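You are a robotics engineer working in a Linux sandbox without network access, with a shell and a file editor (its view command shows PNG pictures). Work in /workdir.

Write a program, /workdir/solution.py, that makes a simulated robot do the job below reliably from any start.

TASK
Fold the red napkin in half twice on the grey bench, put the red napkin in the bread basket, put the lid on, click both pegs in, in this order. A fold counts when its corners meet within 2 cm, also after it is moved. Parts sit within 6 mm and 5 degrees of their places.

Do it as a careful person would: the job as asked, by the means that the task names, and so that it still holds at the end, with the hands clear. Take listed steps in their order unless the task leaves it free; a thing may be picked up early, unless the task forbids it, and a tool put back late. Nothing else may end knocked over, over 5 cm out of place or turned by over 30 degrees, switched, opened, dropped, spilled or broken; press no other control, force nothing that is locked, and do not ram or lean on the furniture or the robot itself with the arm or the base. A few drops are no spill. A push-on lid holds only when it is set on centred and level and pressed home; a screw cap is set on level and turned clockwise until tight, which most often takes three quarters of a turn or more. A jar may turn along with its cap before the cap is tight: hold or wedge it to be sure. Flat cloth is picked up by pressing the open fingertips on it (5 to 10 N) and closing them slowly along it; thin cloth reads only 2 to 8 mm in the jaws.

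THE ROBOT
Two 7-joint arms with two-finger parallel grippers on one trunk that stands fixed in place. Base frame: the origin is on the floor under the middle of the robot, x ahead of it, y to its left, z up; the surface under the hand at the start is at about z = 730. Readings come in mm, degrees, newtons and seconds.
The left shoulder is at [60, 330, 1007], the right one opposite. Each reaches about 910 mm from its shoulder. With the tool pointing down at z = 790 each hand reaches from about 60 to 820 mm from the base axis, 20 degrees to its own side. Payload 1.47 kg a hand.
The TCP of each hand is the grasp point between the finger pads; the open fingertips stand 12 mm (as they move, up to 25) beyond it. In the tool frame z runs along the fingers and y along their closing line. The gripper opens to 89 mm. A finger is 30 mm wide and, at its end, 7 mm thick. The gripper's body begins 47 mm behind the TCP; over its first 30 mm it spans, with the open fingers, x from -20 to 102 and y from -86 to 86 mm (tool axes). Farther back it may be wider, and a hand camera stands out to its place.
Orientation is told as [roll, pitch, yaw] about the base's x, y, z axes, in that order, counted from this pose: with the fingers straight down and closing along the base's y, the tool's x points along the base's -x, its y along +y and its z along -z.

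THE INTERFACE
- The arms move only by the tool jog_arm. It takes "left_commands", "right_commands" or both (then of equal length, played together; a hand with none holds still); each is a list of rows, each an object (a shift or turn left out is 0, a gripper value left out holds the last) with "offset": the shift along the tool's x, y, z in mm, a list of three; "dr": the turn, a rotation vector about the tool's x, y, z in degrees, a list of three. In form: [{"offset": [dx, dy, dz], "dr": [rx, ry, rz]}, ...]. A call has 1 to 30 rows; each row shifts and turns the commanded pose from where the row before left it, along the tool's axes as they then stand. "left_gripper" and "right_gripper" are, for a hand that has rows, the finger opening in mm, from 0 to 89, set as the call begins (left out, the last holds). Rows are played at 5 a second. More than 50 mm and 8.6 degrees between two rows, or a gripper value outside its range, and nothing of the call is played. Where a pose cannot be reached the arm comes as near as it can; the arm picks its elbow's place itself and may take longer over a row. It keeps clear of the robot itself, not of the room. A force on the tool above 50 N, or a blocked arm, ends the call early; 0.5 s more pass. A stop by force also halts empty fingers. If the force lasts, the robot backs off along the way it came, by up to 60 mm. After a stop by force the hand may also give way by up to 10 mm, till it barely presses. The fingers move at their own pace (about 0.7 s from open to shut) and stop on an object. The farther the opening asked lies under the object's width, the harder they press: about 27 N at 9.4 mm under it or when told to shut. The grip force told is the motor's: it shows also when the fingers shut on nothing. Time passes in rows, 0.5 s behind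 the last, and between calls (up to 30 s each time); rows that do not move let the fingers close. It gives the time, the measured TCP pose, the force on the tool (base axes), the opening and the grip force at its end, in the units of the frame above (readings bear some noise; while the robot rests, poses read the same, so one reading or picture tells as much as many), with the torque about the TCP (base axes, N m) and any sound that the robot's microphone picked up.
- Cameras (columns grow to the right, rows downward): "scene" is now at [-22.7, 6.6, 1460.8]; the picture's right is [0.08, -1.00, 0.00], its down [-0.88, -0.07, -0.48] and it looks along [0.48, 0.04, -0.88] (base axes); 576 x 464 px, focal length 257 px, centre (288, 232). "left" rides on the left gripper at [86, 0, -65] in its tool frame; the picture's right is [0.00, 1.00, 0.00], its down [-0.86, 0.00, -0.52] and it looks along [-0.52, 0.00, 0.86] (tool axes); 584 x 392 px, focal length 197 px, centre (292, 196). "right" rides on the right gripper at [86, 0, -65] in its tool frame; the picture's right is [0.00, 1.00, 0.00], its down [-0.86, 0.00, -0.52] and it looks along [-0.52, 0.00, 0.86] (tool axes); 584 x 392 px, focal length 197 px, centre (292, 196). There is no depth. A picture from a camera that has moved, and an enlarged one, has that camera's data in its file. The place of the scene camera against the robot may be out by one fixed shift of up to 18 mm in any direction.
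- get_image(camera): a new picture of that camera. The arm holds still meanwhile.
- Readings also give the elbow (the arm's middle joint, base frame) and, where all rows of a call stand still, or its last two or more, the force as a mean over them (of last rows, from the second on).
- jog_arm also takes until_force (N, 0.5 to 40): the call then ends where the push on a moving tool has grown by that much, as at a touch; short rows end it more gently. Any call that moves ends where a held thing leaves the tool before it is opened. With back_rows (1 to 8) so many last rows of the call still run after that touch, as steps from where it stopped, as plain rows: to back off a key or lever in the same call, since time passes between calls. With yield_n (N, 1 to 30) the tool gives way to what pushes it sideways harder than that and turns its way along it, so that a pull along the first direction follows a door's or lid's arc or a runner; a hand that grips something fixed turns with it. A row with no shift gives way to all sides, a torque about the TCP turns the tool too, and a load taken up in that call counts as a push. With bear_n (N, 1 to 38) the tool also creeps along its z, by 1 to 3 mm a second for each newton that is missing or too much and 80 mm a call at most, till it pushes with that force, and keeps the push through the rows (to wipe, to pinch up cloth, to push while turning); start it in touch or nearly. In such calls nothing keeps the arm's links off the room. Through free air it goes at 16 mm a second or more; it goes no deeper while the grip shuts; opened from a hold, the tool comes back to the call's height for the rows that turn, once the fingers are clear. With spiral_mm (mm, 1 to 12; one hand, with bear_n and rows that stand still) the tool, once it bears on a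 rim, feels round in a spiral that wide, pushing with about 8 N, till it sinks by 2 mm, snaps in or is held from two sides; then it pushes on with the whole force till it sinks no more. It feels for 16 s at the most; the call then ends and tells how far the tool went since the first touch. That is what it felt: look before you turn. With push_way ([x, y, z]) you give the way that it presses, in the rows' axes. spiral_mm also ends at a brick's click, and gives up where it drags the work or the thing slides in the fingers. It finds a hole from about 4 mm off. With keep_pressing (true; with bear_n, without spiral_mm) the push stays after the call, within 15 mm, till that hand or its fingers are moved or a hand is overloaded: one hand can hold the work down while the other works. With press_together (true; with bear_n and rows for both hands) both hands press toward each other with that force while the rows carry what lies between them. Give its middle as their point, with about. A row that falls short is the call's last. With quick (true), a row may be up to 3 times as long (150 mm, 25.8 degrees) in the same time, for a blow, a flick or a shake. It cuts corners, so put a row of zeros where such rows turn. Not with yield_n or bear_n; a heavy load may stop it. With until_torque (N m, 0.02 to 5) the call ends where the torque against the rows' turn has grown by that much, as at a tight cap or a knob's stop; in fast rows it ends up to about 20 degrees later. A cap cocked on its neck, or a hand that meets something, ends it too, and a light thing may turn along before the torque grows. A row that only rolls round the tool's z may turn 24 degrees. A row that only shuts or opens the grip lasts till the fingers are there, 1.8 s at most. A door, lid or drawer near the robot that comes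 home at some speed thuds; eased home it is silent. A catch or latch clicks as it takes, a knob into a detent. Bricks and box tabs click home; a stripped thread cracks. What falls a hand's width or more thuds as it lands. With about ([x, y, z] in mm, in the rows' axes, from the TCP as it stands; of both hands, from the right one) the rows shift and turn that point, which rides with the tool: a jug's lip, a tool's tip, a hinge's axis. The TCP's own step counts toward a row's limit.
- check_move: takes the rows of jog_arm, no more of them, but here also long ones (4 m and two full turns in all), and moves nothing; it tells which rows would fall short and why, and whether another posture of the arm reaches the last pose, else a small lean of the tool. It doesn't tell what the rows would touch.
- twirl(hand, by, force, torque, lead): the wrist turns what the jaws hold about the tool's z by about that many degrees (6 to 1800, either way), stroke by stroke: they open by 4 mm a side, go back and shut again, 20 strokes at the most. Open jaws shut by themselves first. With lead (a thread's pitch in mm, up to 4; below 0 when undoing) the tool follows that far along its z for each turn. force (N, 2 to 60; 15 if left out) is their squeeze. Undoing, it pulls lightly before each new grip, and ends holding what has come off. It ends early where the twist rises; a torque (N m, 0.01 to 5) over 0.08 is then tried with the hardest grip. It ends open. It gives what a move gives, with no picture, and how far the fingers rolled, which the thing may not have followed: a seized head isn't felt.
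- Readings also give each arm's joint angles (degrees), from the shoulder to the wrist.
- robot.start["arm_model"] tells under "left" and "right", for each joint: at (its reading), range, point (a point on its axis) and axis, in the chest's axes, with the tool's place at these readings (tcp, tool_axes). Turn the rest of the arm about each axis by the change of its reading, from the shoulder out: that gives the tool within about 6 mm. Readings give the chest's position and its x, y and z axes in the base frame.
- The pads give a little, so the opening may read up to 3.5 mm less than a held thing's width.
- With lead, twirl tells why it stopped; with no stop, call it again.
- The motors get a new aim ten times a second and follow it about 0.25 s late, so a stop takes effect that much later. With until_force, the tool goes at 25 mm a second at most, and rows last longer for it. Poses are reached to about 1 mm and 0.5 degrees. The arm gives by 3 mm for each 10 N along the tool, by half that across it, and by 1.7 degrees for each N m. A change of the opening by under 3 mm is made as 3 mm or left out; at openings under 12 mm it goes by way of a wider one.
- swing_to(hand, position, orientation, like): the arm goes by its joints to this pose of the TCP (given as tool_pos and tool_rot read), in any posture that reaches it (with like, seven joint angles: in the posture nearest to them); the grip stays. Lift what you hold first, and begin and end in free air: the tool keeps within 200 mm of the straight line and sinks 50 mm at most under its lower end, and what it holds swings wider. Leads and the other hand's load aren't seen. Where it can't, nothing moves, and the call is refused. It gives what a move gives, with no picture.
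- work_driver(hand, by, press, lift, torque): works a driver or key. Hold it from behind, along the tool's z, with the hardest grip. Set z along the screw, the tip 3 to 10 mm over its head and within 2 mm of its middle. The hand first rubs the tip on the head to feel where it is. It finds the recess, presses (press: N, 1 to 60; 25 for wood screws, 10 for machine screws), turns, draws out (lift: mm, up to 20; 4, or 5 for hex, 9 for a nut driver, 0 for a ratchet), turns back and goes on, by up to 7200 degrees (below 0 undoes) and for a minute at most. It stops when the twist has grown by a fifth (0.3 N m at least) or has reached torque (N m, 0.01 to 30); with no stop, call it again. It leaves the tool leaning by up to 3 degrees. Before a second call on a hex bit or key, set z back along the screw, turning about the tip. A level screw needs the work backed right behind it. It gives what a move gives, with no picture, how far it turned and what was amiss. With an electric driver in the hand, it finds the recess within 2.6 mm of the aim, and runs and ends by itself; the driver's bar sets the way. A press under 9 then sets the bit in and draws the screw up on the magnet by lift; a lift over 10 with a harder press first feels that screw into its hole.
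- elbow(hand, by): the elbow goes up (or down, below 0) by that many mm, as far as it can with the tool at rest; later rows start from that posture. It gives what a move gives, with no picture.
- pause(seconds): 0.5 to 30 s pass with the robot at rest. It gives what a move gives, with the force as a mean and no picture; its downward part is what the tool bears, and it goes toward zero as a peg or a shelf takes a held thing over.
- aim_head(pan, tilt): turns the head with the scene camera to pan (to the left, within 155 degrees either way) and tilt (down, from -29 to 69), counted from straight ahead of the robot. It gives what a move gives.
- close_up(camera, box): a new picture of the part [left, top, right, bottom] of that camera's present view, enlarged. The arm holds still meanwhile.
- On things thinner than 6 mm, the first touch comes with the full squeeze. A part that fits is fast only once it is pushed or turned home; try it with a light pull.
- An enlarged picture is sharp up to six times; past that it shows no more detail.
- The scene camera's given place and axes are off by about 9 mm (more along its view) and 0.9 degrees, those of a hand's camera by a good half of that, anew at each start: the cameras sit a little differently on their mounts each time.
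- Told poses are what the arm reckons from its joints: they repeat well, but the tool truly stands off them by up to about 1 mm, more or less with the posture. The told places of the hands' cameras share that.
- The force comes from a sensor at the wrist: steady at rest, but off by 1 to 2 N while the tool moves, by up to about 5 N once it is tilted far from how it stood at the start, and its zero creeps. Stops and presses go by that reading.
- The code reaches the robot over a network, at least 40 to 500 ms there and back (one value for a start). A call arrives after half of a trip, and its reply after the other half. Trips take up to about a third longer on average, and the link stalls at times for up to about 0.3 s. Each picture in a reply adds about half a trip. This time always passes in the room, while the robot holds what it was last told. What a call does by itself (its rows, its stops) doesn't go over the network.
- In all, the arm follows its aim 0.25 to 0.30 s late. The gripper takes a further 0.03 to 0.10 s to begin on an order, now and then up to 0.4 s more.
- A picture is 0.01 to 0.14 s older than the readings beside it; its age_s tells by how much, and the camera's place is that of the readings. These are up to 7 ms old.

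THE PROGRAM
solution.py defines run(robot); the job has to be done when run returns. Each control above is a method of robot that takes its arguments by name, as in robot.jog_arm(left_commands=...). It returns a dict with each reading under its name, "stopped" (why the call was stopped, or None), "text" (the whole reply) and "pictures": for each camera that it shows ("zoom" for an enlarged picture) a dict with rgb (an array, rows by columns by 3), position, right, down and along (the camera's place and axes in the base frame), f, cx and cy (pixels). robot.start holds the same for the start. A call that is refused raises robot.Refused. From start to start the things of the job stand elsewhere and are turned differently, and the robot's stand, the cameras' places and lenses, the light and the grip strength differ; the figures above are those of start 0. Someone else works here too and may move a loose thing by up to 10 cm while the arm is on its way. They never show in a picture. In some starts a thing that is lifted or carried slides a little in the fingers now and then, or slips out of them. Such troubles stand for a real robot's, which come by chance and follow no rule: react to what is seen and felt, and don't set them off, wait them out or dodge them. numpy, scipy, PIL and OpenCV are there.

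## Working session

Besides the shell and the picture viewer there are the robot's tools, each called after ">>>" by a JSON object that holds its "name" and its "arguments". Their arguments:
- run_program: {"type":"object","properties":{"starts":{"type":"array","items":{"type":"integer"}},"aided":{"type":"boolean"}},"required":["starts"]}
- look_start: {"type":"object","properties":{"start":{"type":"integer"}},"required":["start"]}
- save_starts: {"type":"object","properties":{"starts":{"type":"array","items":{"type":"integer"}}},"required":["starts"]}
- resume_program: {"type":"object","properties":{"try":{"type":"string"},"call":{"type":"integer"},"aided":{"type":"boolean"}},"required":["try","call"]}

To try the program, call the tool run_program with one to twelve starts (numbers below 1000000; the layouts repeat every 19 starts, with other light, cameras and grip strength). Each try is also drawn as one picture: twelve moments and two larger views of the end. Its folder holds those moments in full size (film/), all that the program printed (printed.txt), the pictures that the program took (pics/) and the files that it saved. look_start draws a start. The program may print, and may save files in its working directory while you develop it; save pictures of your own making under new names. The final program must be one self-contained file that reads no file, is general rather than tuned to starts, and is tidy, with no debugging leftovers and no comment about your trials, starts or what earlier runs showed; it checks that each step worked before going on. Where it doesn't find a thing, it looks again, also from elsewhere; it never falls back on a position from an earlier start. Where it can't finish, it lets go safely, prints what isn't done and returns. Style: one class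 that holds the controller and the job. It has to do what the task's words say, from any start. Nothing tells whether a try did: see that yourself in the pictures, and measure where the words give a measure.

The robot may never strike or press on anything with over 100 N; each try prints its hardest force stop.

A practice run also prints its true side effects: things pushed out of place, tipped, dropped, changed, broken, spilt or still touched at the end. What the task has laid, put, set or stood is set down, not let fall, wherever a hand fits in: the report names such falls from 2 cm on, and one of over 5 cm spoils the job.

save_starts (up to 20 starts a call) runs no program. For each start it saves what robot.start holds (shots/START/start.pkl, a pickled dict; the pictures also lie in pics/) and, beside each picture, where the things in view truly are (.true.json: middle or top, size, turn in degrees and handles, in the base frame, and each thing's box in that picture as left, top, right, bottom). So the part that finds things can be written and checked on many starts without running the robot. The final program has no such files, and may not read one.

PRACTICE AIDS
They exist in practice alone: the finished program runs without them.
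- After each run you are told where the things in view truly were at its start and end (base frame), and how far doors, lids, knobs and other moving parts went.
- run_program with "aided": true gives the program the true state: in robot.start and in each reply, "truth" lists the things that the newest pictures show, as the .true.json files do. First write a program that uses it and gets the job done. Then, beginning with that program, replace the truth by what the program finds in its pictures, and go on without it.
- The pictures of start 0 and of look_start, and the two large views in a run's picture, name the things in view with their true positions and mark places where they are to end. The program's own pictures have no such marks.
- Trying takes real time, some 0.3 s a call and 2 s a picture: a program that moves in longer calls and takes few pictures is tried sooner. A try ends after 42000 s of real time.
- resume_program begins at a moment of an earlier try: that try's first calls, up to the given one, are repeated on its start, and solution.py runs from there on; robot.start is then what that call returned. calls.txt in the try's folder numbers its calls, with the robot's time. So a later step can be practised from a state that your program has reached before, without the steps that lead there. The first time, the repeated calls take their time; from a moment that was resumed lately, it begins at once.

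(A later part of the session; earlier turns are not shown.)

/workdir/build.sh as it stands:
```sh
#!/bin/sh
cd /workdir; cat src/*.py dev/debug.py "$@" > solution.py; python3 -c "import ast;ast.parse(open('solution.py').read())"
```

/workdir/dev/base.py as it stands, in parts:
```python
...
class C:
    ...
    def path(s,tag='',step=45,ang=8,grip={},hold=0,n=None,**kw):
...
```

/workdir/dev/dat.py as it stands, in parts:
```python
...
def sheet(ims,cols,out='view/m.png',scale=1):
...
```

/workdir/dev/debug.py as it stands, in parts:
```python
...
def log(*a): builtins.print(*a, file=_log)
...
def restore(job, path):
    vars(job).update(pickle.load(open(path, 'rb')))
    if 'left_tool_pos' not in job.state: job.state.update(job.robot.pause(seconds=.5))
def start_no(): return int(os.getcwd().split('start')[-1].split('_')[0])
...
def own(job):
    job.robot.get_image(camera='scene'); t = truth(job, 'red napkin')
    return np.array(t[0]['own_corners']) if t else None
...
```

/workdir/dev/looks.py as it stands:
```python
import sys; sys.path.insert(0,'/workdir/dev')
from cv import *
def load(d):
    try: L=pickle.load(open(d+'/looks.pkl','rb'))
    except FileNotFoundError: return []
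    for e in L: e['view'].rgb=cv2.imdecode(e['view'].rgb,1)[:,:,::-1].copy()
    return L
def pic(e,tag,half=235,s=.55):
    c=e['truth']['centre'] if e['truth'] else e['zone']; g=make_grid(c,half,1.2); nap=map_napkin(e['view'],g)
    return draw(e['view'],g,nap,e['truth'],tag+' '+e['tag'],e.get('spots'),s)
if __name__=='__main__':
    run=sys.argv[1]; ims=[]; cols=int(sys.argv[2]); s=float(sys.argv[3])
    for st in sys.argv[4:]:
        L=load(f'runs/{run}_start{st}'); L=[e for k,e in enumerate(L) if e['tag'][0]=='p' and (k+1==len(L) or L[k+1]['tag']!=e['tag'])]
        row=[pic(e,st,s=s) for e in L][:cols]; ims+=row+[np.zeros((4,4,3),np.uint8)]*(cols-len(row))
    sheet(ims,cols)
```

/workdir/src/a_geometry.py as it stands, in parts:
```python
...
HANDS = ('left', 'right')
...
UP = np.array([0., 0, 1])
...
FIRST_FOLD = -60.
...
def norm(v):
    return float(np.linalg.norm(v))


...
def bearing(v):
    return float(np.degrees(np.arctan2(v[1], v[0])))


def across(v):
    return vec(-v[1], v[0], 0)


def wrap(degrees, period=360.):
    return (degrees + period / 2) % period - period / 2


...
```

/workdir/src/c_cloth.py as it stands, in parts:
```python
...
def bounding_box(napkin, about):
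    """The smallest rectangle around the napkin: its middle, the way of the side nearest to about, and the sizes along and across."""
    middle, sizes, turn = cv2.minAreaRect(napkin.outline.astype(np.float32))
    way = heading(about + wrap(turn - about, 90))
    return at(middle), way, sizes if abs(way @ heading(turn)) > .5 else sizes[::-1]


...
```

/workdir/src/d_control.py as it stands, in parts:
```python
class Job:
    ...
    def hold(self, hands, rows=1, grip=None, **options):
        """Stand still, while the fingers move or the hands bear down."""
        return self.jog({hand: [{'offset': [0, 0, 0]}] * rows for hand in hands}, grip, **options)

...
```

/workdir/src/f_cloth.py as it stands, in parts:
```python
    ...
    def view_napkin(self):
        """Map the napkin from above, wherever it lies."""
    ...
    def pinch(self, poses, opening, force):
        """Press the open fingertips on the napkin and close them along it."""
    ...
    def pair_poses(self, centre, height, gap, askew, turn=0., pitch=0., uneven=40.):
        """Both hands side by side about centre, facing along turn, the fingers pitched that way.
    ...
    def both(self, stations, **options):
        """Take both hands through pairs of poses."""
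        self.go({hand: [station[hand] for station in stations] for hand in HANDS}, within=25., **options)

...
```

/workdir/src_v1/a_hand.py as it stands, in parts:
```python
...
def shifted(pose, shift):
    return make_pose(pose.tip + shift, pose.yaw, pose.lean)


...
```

```bash
cd /workdir; cat > dev/tags.py <<'E'
# tags.py RUN COLS SCALE HALF tag,tag starts...
import sys; sys.path.insert(0,'/workdir/dev')
from looks import *
run=sys.argv[1]; cols=int(sys.argv[2]); s=float(sys.argv[3]); half=float(sys.argv[4]); tags=sys.argv[5].split(','); ims=[]
for d in sorted(glob.glob(f'runs/{run}_*')):
    st=d.split('start')[-1]
    if sys.argv[6:] and st not in sys.argv[6:]: continue
    for e in load(d):
        if e['tag'] in tags: ims.append(pic(e,st,half,s))
sheet(ims,cols)
E
python3 dev/tags.py 058 6 0.72 200 half,quarter,basket; for s in 20 21 22 24 26 27 28 29 30 31; do echo $s $(sed -n '/MARK flat/,$p' runs/058_start$s/log.txt | grep "RES op\|left the tool" | cut -c1-60 | tr '\n' ' '); done
```

```text
20 RES op [2.0, 2.4] RES op [3.2, 4.1] RES op [4.3]
21 RES op [2.0, 2.4] RES op [2.0, 2.4] RES op [2.4]
22 RES op [2.4, 2.0] RES op [2.0, 1.5] > stopped in row 1 (right hand): the held thing left t RES op [0.0]
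24 RES op [2.4, 1.9] RES op [3.6, 3.6] RES op [3.6]
26 RES op [2.5, 2.5] RES op [3.6, 3.6] RES op [2.2]
27 RES op [2.4, 2.4] RES op [2.9, 1.9] RES op [2.9]
28 RES op [2.2, 1.9] RES op [1.9, 2.2] > stopped in row 1 (right hand): the held thing left t RES op [1.5]
29 RES op [2.0, 2.4] RES op [4.0, 2.4] RES op [0.0]
30 RES op [1.9, 2.4] RES op [1.9, 2.4] RES op [0.0]
31 RES op [2.3, 1.9] RES op [3.0, 2.3] > stopped in row 1 (right hand): the held thing left t RES op [2.3]
```

View /workdir/view/m.png

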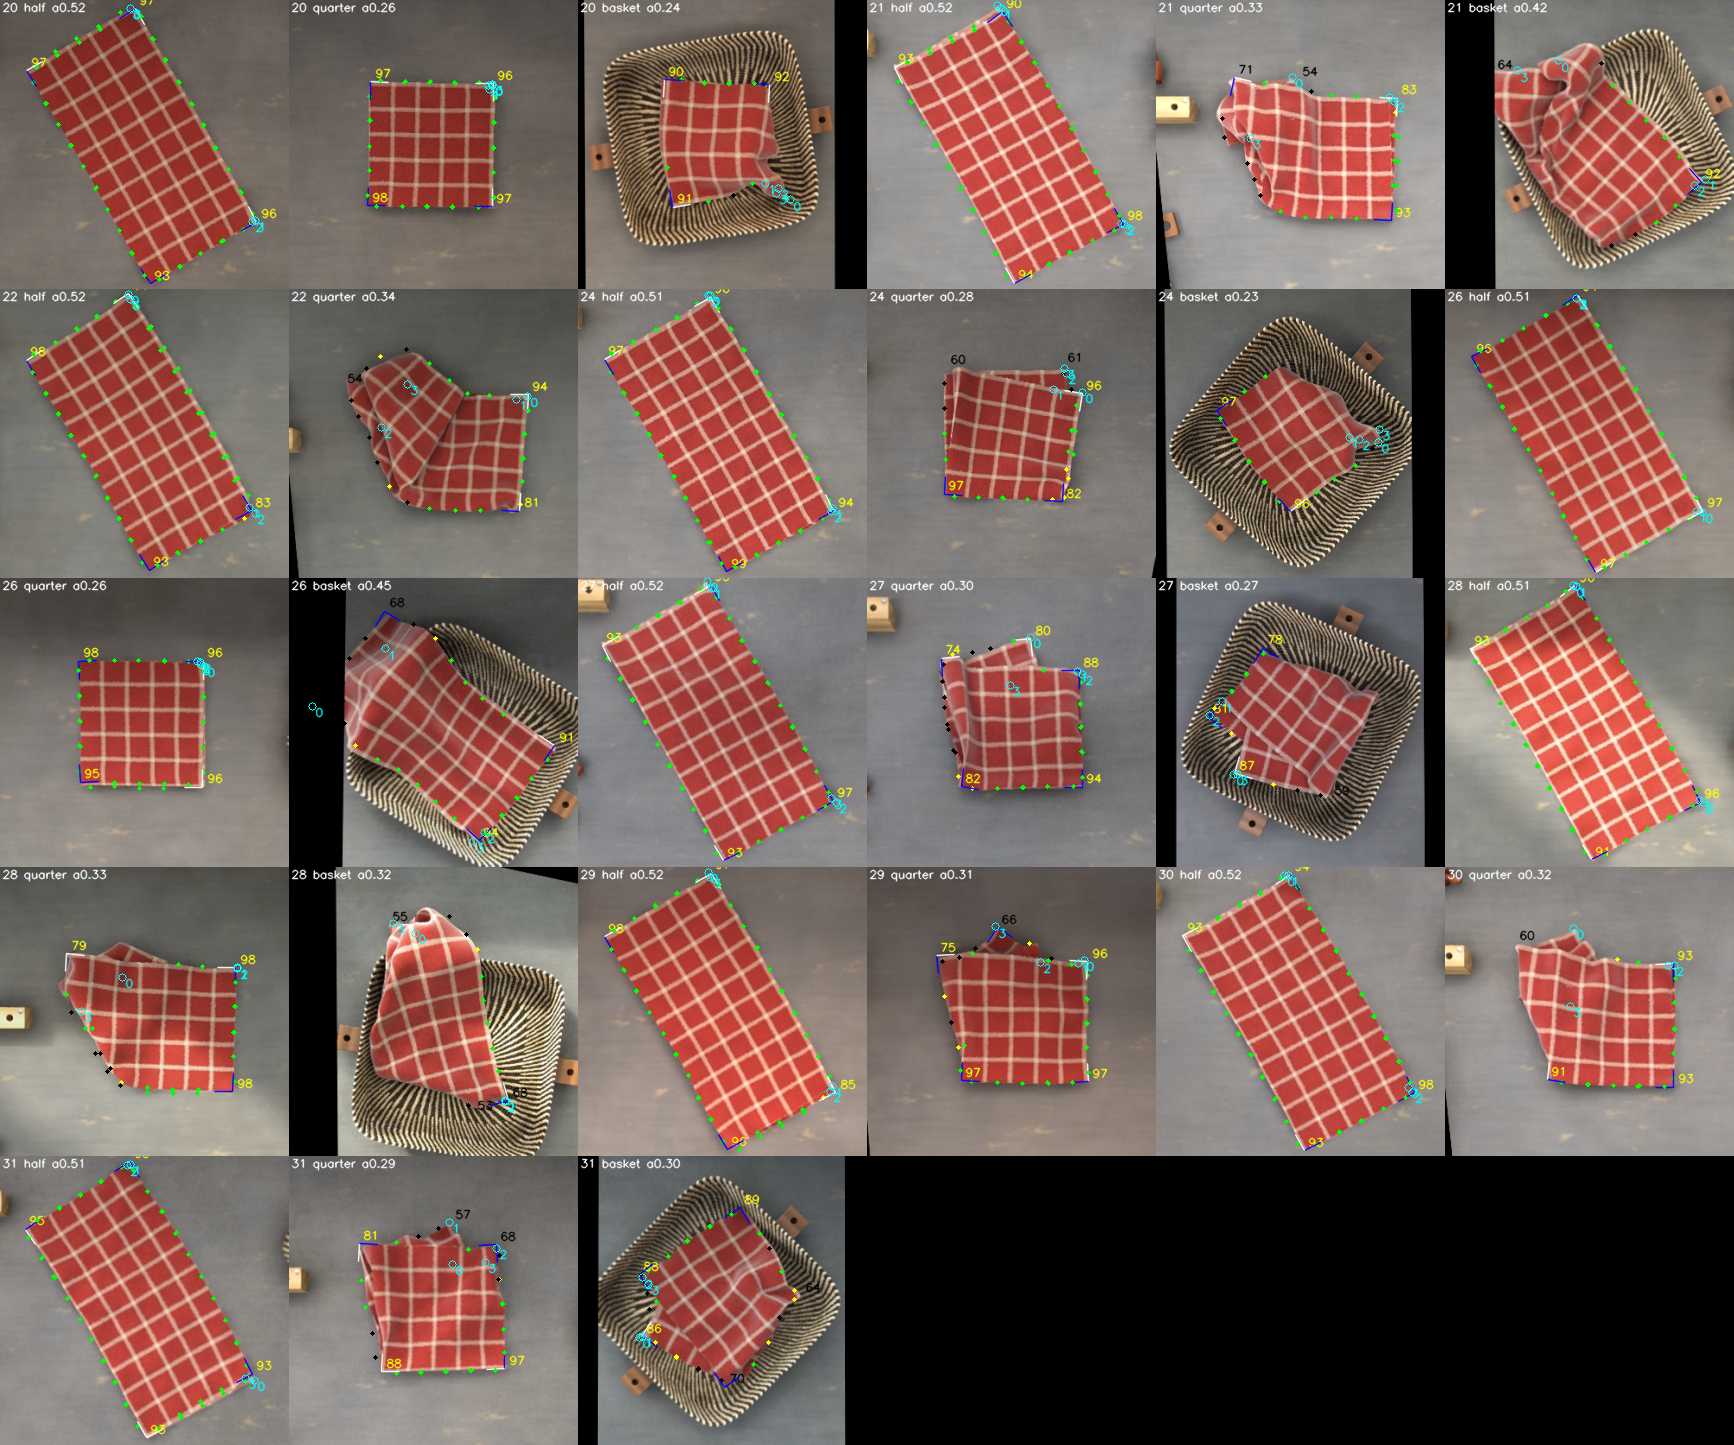

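```bash
cd /workdir; grep -H "MARK half\|MARK quarter\|MARK flat" runs/058_*/log.txt | sed 's/runs.058_start//; s/.log.txt:MARK//; s/ t .*//' | tr '\n' ';'; cat > dev/k3.py <<'E'
def main(job):
    restore(job, '../058_start%d/state_half.pkl' % start_no())
    nap = job.view_napkin(); centre, way, (width, length) = bounding_box(nap, FIRST_FOLD)
    tests = {21: [(-100, 47, 22), (100, 72, 10), (0, 47, 32)], 30: [(-100, 72, 22), (100, 47, 16), (0, 47, 30)], 28: [(-100, 47, 30), (100, 47, 22), (0, 72, 16)]}[start_no()]
    Q0 = own(job)
    for along, op, F in tests:
        nap = job.view_napkin() if along == 0 else nap
        c = centre + along * across(way); a, b = c - (width / 2 - 26) * way, c + (width / 2 - 26) * way
        poses = job.pair_poses((a + b) / 2, 0, norm(a - b), dict.fromkeys(HANDS, 0), wrap(bearing(a - b) - 90), uneven=2.)
        try: job.pinch(poses, op, F)
        except RuntimeError as e: log('RES', e)
        Q = own(job); log('RES', along, op, F, 'moved', ((Q - Q0) @ across(way)).round()); Q0 = Q
        job.hold(HANDS, 1, grip=op); job.both([{h: shifted(p, UP * 60) for h, p in poses.items()}])
E
./build.sh dev/k3.py
```

```text
20 flat call 79;20 half call 90;20 quarter call 101;21 flat call 92;21 half call 103;21 quarter call 114;22 flat call 83;22 half call 94;22 quarter call 105;24 flat call 49;24 half call 60;24 quarter call 71;26 flat call 89;26 half call 100;26 quarter call 111;27 flat call 161;27 half call 172;27 quarter call 183;28 flat call 84;28 half call 95;28 quarter call 110;29 flat call 70;29 half call 81;29 quarter call 92;30 flat call 84;30 half call 95;30 quarter call 106;31 flat call 163;31 half call 174;31 quarter call 185;
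```

```bash
cd /workdir; ls; wc -l src/*.py dev/*.py; cat dev/k3.py
```

```text
build.sh
dev
lay.py
lg.sh
mont.py
pics
res.sh
runs
shots
show.sh
sl.sh
solution.py
src
src_v1
start0
view
   212 src/a_geometry.py
    70 src/a_hand.py
   132 src/b_things.py
   174 src/c_cloth.py
   306 src/d_control.py
   237 src/e_rigid.py
   280 src/f_cloth.py
   137 dev/base.py
    62 dev/cal.py
     9 dev/cal2.py
    19 dev/cv.py
    15 dev/dat.py
    82 dev/debug.py
    18 dev/e1.py
     9 dev/e10.py
    24 dev/e11.py
     7 dev/e12.py
    10 dev/e13.py
    15 dev/e14.py
    18 dev/e15.py
    17 dev/e16.py
    14 dev/e17.py
    16 dev/e18.py
    18 dev/e19.py
    29 dev/e2.py
    18 dev/e20.py
    42 dev/e3.py
    22 dev/e4.py
    26 dev/e5.py
    14 dev/e6.py
    57 dev/e7.py
    15 dev/e8.py
    16 dev/e9.py
     7 dev/joints.py
    15 dev/k1.py
    33 dev/k2.py
    13 dev/k3.py
    48 dev/kb.py
     5 dev/lib.py
    16 dev/looks.py
    38 dev/mock.py
     4 dev/off.py
    57 dev/r1.py
    42 dev/r2.py
    31 dev/r3.py
    10 dev/r4.py
     9 dev/r5.py
    10 dev/rect.py
    31 dev/s1.py
     8 dev/sheet.py
    16 dev/sill.py
    11 dev/t1.py
    18 dev/t10.py
    11 dev/t11.py
     8 dev/t12.py
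    19 dev/t13.py
    35 dev/t2.py
    21 dev/t3.py
    25 dev/t4.py
    11 dev/t5.py
    14 dev/t6.py
     4 dev/t7.py
    13 dev/t8.py
    14 dev/t9.py
    10 dev/tags.py
  2747 total
def main(job):
    restore(job, '../058_start%d/state_half.pkl' % start_no())
    nap = job.view_napkin(); centre, way, (width, length) = bounding_box(nap, FIRST_FOLD)
    tests = {21: [(-100, 47, 22), (100, 72, 10), (0, 47, 32)], 30: [(-100, 72, 22), (100, 47, 16), (0, 47, 30)], 28: [(-100, 47, 30), (100, 47, 22), (0, 72, 16)]}[start_no()]
    Q0 = own(job)
    for along, op, F in tests:
        nap = job.view_napkin() if along == 0 else nap
        c = centre + along * across(way); a, b = c - (width / 2 - 26) * way, c + (width / 2 - 26) * way
        poses = job.pair_poses((a + b) / 2, 0, norm(a - b), dict.fromkeys(HANDS, 0), wrap(bearing(a - b) - 90), uneven=2.)
        try: job.pinch(poses, op, F)
        except RuntimeError as e: log('RES', e)
        Q = own(job); log('RES', along, op, F, 'moved', ((Q - Q0) @ across(way)).round()); Q0 = Q
        job.hold(HANDS, 1, grip=op); job.both([{h: shifted(p, UP * 60) for h, p in poses.items()}])
```

```bash
cd /workdir; cat src/f_cloth.py
```

```text
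    # ------------------------------------------------------------ room for the napkin

    def plan_zone(self):
        """Choose the middle of the square on which the napkin is spread, between the basket and the lid."""
        xy, near = self.bench_grid(4.).xy.reshape(-1, 2), self.wall - BENCH_DEPTH
        right = xy[weave_distance(xy, self.basket) < 0, 1].max()
        left = xy[weave_distance(xy, self.lid) < 0, 1].min()
        x, y = max(near + 185, 370 + near / 2), max(right + 195, min(0, left - 230))
        if self.rack and self.rack.centre[1] - 46 < y + 195:
            y = max(self.rack.centre[1] - 241, (right + self.rack.centre[1] - 46) / 2)
        self.zone = at((x, y))
        self.lane = xy[(abs(xy[:, 1] - y) < 205) & (xy[:, 0] < x + 270)][::7]

    def view_napkin(self):
        """Map the napkin from above, wherever it lies."""
        centre = at(self.heap.mean(0)) if len(self.heap) else self.zone
        for _ in range(3):
            hand = 'left' if centre[1] > -70 else 'right'
            other = HANDS[hand == 'left']
            self.travel({hand: self.viewpoint(hand, centre, 480), other: self.rest_pose(other)}, settle=2)
            view, grid = self.picture(hand, centre, 245), make_grid(centre, (290, 250), 1.2)
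            napkin = map_napkin(view, grid)
            if napkin and napkin.whole:
                self.heap = grid.xy[napkin.mask][::40]
                self.note_pegs(view, grid)
                return napkin
            points = find_napkin(self.picture(hand), self.bench_grid())
            if not len(points):
                break
            centre = at((points.min(0) + points.max(0)) / 2)
        raise RuntimeError('the napkin is not seen')

    def clear_zone(self, napkin):
        """Move one thing that is in the napkin's way, if there is any. Gives whether there was."""
        if weave_distance(self.lane, self.lid).min() < 0:
            spot = self.free_spot(['left'], 168, lambda xy: np.linalg.norm(xy - self.lid.centre[:2], axis=1), [self.lid], 135, 170)
            if spot is not None:
                self.carry_lid('left', spot)
                return True
        room = lambda peg, points: np.linalg.norm(points - peg.centre[:2], axis=1).min()
        pegs = [peg for peg in self.pegs if room(peg, self.lane) < 35 or room(peg, self.heap) < 50]
        if not pegs:
            return False
        peg = max(pegs, key=lambda peg: room(peg, self.heap))
        if room(peg, self.heap) < 32:
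            self.uncover(napkin, peg)
            return True
        hand = 'left' if norm((peg.centre - SHOULDER['left'])[:2]) < 690 or peg.centre[1] > 0 else 'right'
        peg = self.examine(hand, peg)
        if not peg.whole:
            self.lay_peg(hand, peg)
            return True
        spot = self.free_spot([hand], 48, lambda xy: np.linalg.norm(xy - peg.centre[:2], axis=1), [peg], 80, 150)
        if spot is None:
            raise RuntimeError('there is no room for a peg')
        self.move_peg(hand, peg, spot)
        return True

    def uncover(self, napkin, peg):
        """Lift the napkin off a peg that it touches."""
        away = unit(napkin.centre - at(peg.centre))
        inner = self.heap[np.linalg.norm(self.heap - peg.centre[:2], axis=1) > 55]
        place = at(inner[np.argmin(np.linalg.norm(inner - (peg.centre + 45 * away)[:2], axis=1))])
        hand = 'left' if place[1] > -20 else 'right'
        pose = min((self.cloth_pose(hand, place, bearing(away) + turn) for turn in (0, 180)), key=lambda pose: self.strain(hand, pose, 50))
        self.make_room(hand, place)
        self.pinch({hand: pose}, 50, 8)
        self.go({hand: [shifted(pose, UP * 60 + 25 * away), shifted(pose, UP * 60 + 85 * away), shifted(pose, UP * 25 + 95 * away)]}, step=25.)
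        self.let_go(hand, 60, 90.)

    # ------------------------------------------------------------ holding cloth

    def cloth_pose(self, hand, place, yaw, leans=(), uneven=2.):
        """A pose with both fingertips about level that leans at least as far as each of leans says."""
        pose = self.aim(hand, place, yaw, 50, uneven)
        lean = pose.lean
        for least in leans:
            lean = lean + max(0, norm(least) - lean @ unit(least)) * unit(least)
        return make_pose(place, pose.yaw, lean)

    def press(self, poses, opening, force):
        """Set the fingertips on the napkin and bear on it."""
        width = lambda hand: opening[hand] if isinstance(opening, dict) else opening
        low = {hand: shifted(pose, UP * (2 + pose.tip[2] - fingertips(pose, width(hand))[:, 2].min())) for hand, pose in poses.items()}
        self.travel({hand: shifted(pose, UP * 22) for hand, pose in low.items()}, grip=opening, height=95.)
        self.move(low, step=6., until_force=force)
        for _ in range(5):
            self.hold(poses, 2, bear_n=force)
            if all(self.force(hand)[2] > force / 2 for hand in poses):
                break

    def pinch(self, poses, opening, force):
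        """Press the open fingertips on the napkin and close them along it."""
        self.press(poses, opening, force)
        if self.hold(poses, 1, grip=0, bear_n=force, limit=True):
            self.hold(poses, 1, grip=0, bear_n=force)
        self.move({hand: shifted(self.pose(hand), UP * 12) for hand in poses})
        if not all(.6 < self.opening(hand) < 17 for hand in poses):
            raise RuntimeError('the napkin was not caught')

    def pair_poses(self, centre, height, gap, askew, turn=0., pitch=0., uneven=40.):
        """Both hands side by side about centre, facing along turn, the fingers pitched that way.

        They close across the line between them, cameras outside, but for the turn that askew gives for each.
        """
        ways = {hand: -SIDE[hand] * heading(turn + 90) for hand in HANDS}
        return {hand: self.cloth_pose(hand, at(centre - way * gap / 2, height), bearing(way) + askew[hand],
                                      [lean_apart(gap) * way, pitch * heading(turn)], uneven) for hand, way in ways.items()}

    def both(self, stations, **options):
        """Take both hands through pairs of poses."""
        self.go({hand: [station[hand] for station in stations] for hand in HANDS}, within=25., **options)

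    # ------------------------------------------------------------ spreading the napkin

    def hold_grip(self, hand, hold, wide):
        """How to pinch a hold: place, turn of the hand against the edge, and opening."""
        if hold.inward is None:
            return hold.place, 0, 50
        if self.variant == 'perp' and wide:
            return hold.place + 34 * hold.corner * hold.way + 10 * hold.inward, -90 * SIDE[hand], 50
        if self.variant == 'diag' and hold.corner:
            return hold.place + 18 * (hold.way + hold.inward), wrap(bearing(hold.way + hold.inward) - bearing(hold.way)), 84
        return hold.place + 20 * hold.corner * hold.way + 10 * hold.inward, 0, 50

    def pair_grips(self, holds):
        """Ways for both hands to take two holds, with their costs."""
        wide = norm(holds[0].place - holds[1].place) > 180 + 34 * sum(hold.corner for hold in holds)
        places, askews, openings = zip(*(self.hold_grip(hand, hold, wide) for hand, hold in zip(HANDS, holds)))
        line = places[0] - places[1]
        turn, gap = wrap(bearing(line) - 90), norm(line)
        if abs(turn) > 105 or min(place[0] for place in places) < self.wall - BENCH_DEPTH + 15:
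            return
        for flipped in [()] + [('left',), ('right',)] * (gap > 225 or abs(askews[0]) > 80) + [HANDS] * (gap > 290 or abs(askews[0]) > 80):
            cost, poses, turned = .2 * max(0, abs(turn) - 55) + 3 * len(flipped), {}, {}
            for hand, hold, place, askew in zip(HANDS, holds, places, askews):
                turned[hand] = askew - SIDE[hand] * 180 * (hand in flipped)
                square, middle = 180 + SIDE[hand] * 90 + turn, bearing(outward(hand, place)) + 180
                bent, most = wrap(bearing(hold.way) - square), np.clip(gap - 110, 15, 65)
                yaw = np.clip(square + np.clip(bent, -most, most) + turned[hand], middle - 160, middle + 160)
                poses[hand] = self.cloth_pose(hand, place, yaw, [lean_apart(gap) * heading(yaw - turned[hand])])
                cost += .5 * abs(square + bent + turned[hand] - yaw) + self.strain(hand, shifted(poses[hand], UP * 3), 50)
                cost += 3 * max(0, abs(square - turn + turned[hand] - 180 + SIDE[hand] * 30) - 160)
            left, right = (hull(poses[hand], 50) @ unit(line) for hand in HANDS)
            cost += 5 * max(0, 10 - left.min() + right.max())
            yield cost, SimpleNamespace(poses=poses, askew=turned, opening=dict(zip(HANDS, openings)),
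                                        reach=NAPKIN - 4 - sum(hold.way @ (place - hold.place) if hold.corner else 17 for hold, place in zip(holds, places)),
                                        edge=holds[0].inward is not None)

    def choose_holds(self, napkin, doubt):
        """The best grip to lift the napkin with, and the way along x to lay it.

        That way keeps the same face down. An edge that led the last time is passed over; doubt adds chance.
        """
        choices = []
        for merit, holds in sorted(find_holds(napkin), key=lambda pair: -pair[0])[:25]:
            merit += doubt * self.chance.random()
            for a, b in (holds, holds[::-1]):
                way = 1 if (napkin.centre - a.place) @ across(a.place - b.place) > 0 else -1
                again = way == self.way and unit(a.place - b.place)[1] > .8
                choices += [(merit - cost - 25 * again, grip, way) for cost, grip in self.pair_grips((a, b))]
        if not choices:
            raise RuntimeError('the napkin shows no places to lift it by')
        return max(choices, key=lambda choice: choice[0])[1:]

    def spread(self, napkin, doubt):
        """Lift the napkin with both hands, draw it taut and lay it out with a long drag."""
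        grip, way = self.choose_holds(napkin, doubt)
        gap = norm(grip.poses['left'].tip - grip.poses['right'].tip)
        pair = lambda x, height, gap: self.pair_poses(vec(x, self.zone[1], 0), height, gap, grip.askew)
        length = NAPKIN - 10 + 35 * (gap < 230)
        end = max(self.zone[0] + (190 if grip.edge else 150) * way, self.wall - BENCH_DEPTH + (30 if grip.edge else 70))
        start, top = np.clip(end - way * (length + 70), 270, min(790, self.wall - 110)), length + 20
        self.pinch(grip.poses, grip.opening, 8)
        lifted = pair(start, top, gap)
        stations = [{hand: self.hover(hand, self.pose(hand), 50, 0) for hand in HANDS}]
        for share in (.25, .5, .75):
            stations.append({hand: self.hover(hand, between(stations[0][hand], lifted[hand], share), 0, 0) for hand in HANDS})
            apart = stations[-1]['left'].tip - stations[-1]['right'].tip
            for hand in HANDS:
                stations[-1][hand].tip += SIDE[hand] * (gap * unit(apart) - apart) / 2
        self.heap, self.way = self.zone[None, :2], way
        self.both(stations + [lifted], step=35.)
        if gap < grip.reach - 8 and all(self.opening(hand) > .6 for hand in HANDS):
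            self.move(pair(start, top, grip.reach + 6), step=10., until_force=3.5)
            gap = min(norm(self.pose('left').tip - self.pose('right').tip) - 3, grip.reach)
        else:
            self.hold(HANDS, 4)
        path = (start + way * 50, top - 35), (start + way * (top - 60), 45), (end, 14)
        self.both([pair(x, height, gap) for x, height in path], step=35.)
        self.hold(HANDS, 1, grip=60)
        self.both([pair(end + way * 10, 70, gap)])

    def smooth(self, napkin, way):
        """Press on one edge of the napkin and draw it that way along x, which rolls out what lies folded under it."""
        inner = napkin.grid.xy[morph(napkin.mask, cv2.MORPH_ERODE, 14 / napkin.grid.step)]
        ends = {hand: inner[np.argmax(inner @ vec(way, SIDE[hand] * .5))] for hand in HANDS}
        line = ends['left'] - ends['right']
        places = {hand: inner[np.argmin(np.linalg.norm(inner - ends[hand] + SIDE[hand] * .12 * line - vec(5 * way, 0), axis=1))] for hand in HANDS}
        line, middle = at(places['left']) - at(places['right']), at(places['left'] + places['right']) * vec(.5, .5, 1)
        goal = middle + vec(100 * way, np.clip(self.zone[1] - napkin.centre[1], -20, 20), 0)
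        goal[0] = np.clip(goal[0], self.wall - BENCH_DEPTH + 20, min(self.wall - 100, 830))
        pair = lambda middle, line: self.pair_poses(middle, 0, norm(line), dict.fromkeys(HANDS, 0), bearing(line) - 90)
        first, last = pair(middle, line), pair(goal, norm(line) * unit(line * vec(.4, 1, 0)))
        if line[1] < 130 or abs(line[0]) > 90 or any(self.strain(hand, poses[hand], 0) > 30 for poses in (first, last) for hand in HANDS):
            return
        self.press(first, 0, 4)
        self.move({hand: shifted(self.pose(hand), last[hand].tip - first[hand].tip) for hand in HANDS}, step=12., bear_n=4)
        self.go({hand: self.hover(hand, self.pose(hand), 50, 0) for hand in HANDS}, within=25.)
        self.heap = self.zone[None, :2]

    # ------------------------------------------------------------ folding

    def crowding(self, points):
        """How badly cloth at these points would meet things or leave the bench (0: not at all)."""
        room = np.min([self.clearance(points), points[:, 0] - self.wall + BENCH_DEPTH, self.wall - points[:, 0]], 0)
        return 4 * max(0, 15 - room.min())

    def fold(self, left, right, wanted, turn, askew, force, pitch=0.):
        """Pinch up a small ridge through two places, lift the napkin by it, and lay both halves down together.

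        The fold leads, against the way turn, and the napkin's middle ends near the place wanted.
        """
        def laid(goal, along, height, share=1.):
            return self.pair_poses(goal - along * heading(turn), height, gap, askew, turn, pitch * share)

        def cost(goal):
            stations = laid(goal, -140, 170, .4), laid(goal, -5, 45), laid(goal, 65, low), laid(goal, 95, low, .7)
            return (.1 * norm(goal - wanted) + self.crowding(goal + swept)
                    + sum(self.strain(hand, pose, wide) for poses in stations for hand, pose in poses.items()))

        gap, centre, first = norm(left - right), (left + right) / 2, wrap(bearing(left - right) - 90)
        wide = 44 - pitch / 3.5
        low = max(10, 7 + max(BENCH_Z - hull(pose, wide)[:, 2].min() for pose in laid(wanted, 65, 0).values()))
        swept = np.array([u * heading(turn) + v * (gap / 2 + 25) * heading(turn + 90) for u in range(-90, 140, 20) for v in np.linspace(-1, 1, 15)])
        goal = min((wanted + vec(x, y, 0) for x in range(-100, 61, 20) for y in range(-60, 61, 20)), key=cost)
        poses = self.pair_poses(centre, 0, gap, askew, first, uneven=2.)
        self.pinch(poses, 47, force)
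        start = goal + 140 * heading(turn)
        stations = [self.pair_poses(centre + share * (start - centre), 180, gap, askew, first + share * (turn - first)) for share in (0, .33, .67, 1)]
        self.heap = goal[None, :2]
        self.both([{hand: shifted(pose, UP * 110) for hand, pose in poses.items()}] + stations, step=25., settle=4)
        self.both([laid(goal, *step) for step in ((-135, 160, .4), (-85, 130, .7), (-5, 45), (40, max(30, low)), (65, low))], step=25.)
        self.hold(HANDS, 1, grip=wide)
        self.both([laid(goal, 95, low, .7), laid(goal, 105, 80, .3)], step=20.)

    def fold_once(self, middles):
        way = middles['left'].way
        self.fold(middles['left'].place + 20 * way, middles['right'].place - 20 * way, self.zone + vec(10, 10, 0), FIRST_FOLD,
                  {'left': 0, 'right': 180}, 8)

    def fold_again(self, napkin, pitch):
        centre, way, (width, _) = bounding_box(napkin, FIRST_FOLD)
        self.fold(centre - (width / 2 - 30) * way, centre + (width / 2 - 26) * way, self.zone + vec(85, 0, 0), 0, dict.fromkeys(HANDS, 0), 10, pitch)

    def put_napkin(self, napkin, kind):
        """Take the twice folded napkin by its four corners, and draw it over a corner of the basket into it."""
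        centre, way, sizes = bounding_box(napkin, 0)
        sign = -1 if kind == 'D' else 1
        corner, out = centre + sign * ((sizes[0] / 2 - 4) * way - (sizes[1] / 2 - 4) * across(way)), sign * unit(way - across(way))
        place, yaw, opening = {'A': (corner - 16 * out, bearing(out) + 90, 64), 'B': (corner - 22 * way + 12 * across(way), bearing(way), 56),
                               'C': (corner - 27 * out, bearing(out), 89), 'D': (corner - 27 * out, bearing(out), 89)}[kind]
        basket, options = self.basket.centre, []
        for entry in (heading(self.basket.yaw + turn) for turn in (45, 135, 225, 315)):
            toward = bearing(basket - 215 * entry - place)
            bends = wrap(toward - bearing(out)), wrap(bearing(entry) - toward)
            for flip in (0, 180):
                pick = self.cloth_pose('right', place, yaw + flip)
                aim = lambda along, height, entry=entry, yaw=pick.yaw + sum(bends): self.aim('right', at(basket + along * entry, height), yaw, opening)
                cost = abs(bends[0]) + abs(bends[1]) + 400 * (abs(aim(0, 0).yaw - pick.yaw - sum(bends)) > 1)
                cost += self.strain('right', shifted(pick, UP * 3), opening) + sum(self.strain('right', aim(*step), 30, [self.basket]) for step in ((-215, 105), (105, 25)))
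                options.append((cost, pick, aim))
        _, pick, aim = min(options, key=lambda option: option[0])
        self.make_room('right', place)
        self.pinch({'right': pick}, opening, 8)
        self.go({'right': [shifted(pick, UP * 40 + 15 * out), aim(-215, 105), aim(-60, 90)]}, step=22.)
        self.heap = basket[None, :2]
        self.go({'right': [aim(60, 45), aim(108, 25), aim(95, 10)]}, step=18.)
        self.let_go('right', 50, 90.)
```

>>> {"name": "resume_program", "arguments": {"try": "058_start21", "call": 103, "aided": true}}

```text
start 21: the program ran to its end; ended at 270 s after 30 calls; force stops 0; side effects: none; picture: runs/059_start21/film.png
truly, at the start (base frame, mm): red napkin middle [526.0, -34.0, 748.0], its own corners [[641.0, 12.0, 734.0], [553.0, -87.0, 731.0], [552.0, -162.0, 749.0], [427.0, 89.0, 731.0]], 32% lying open; bread basket top [602.0, -346.0, 734.0], turned -153.0 degrees; bread basket middle [602.0, -346.0, 757.0], turned -153.0 degrees; woven basket lid middle [458.0, 342.0, 757.0], turned 16.0 degrees; red lid peg middle [607.0, 93.0, 740.0], turned 148.0 degrees; red lid peg middle [692.0, 43.0, 740.0], turned -157.0 degrees
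truly, at the end (base frame, mm): red napkin middle [531.0, 2.0, 735.0], its own corners [[669.0, -6.0, 731.0], [675.0, -4.0, 731.0], [445.0, -142.0, 734.0], [443.0, -140.0, 734.0]], 40% lying open; grey bench top [575.0, -10.0, 730.0], turned -90.0 degrees; bread basket top [602.0, -346.0, 734.0], turned -153.0 degrees; bread basket middle [602.0, -346.0, 757.0], turned -153.0 degrees; woven basket lid middle [457.0, 370.0, 757.0], turned 16.0 degrees; red lid peg middle [717.0, 246.0, 741.0], turned -91.0 degrees; red lid peg middle [707.0, 305.0, 741.0], turned -91.0 degrees
truly, parts that move: second right window handle turns from 0 (shut) to 90 (open) degrees: 0 at the start, 0 to 0 on the way, 0 at the end; second left window handle turns from 0 (shut) to 90 (open) degrees: 0 at the start, 0 to 0 on the way, 0 at the end
```

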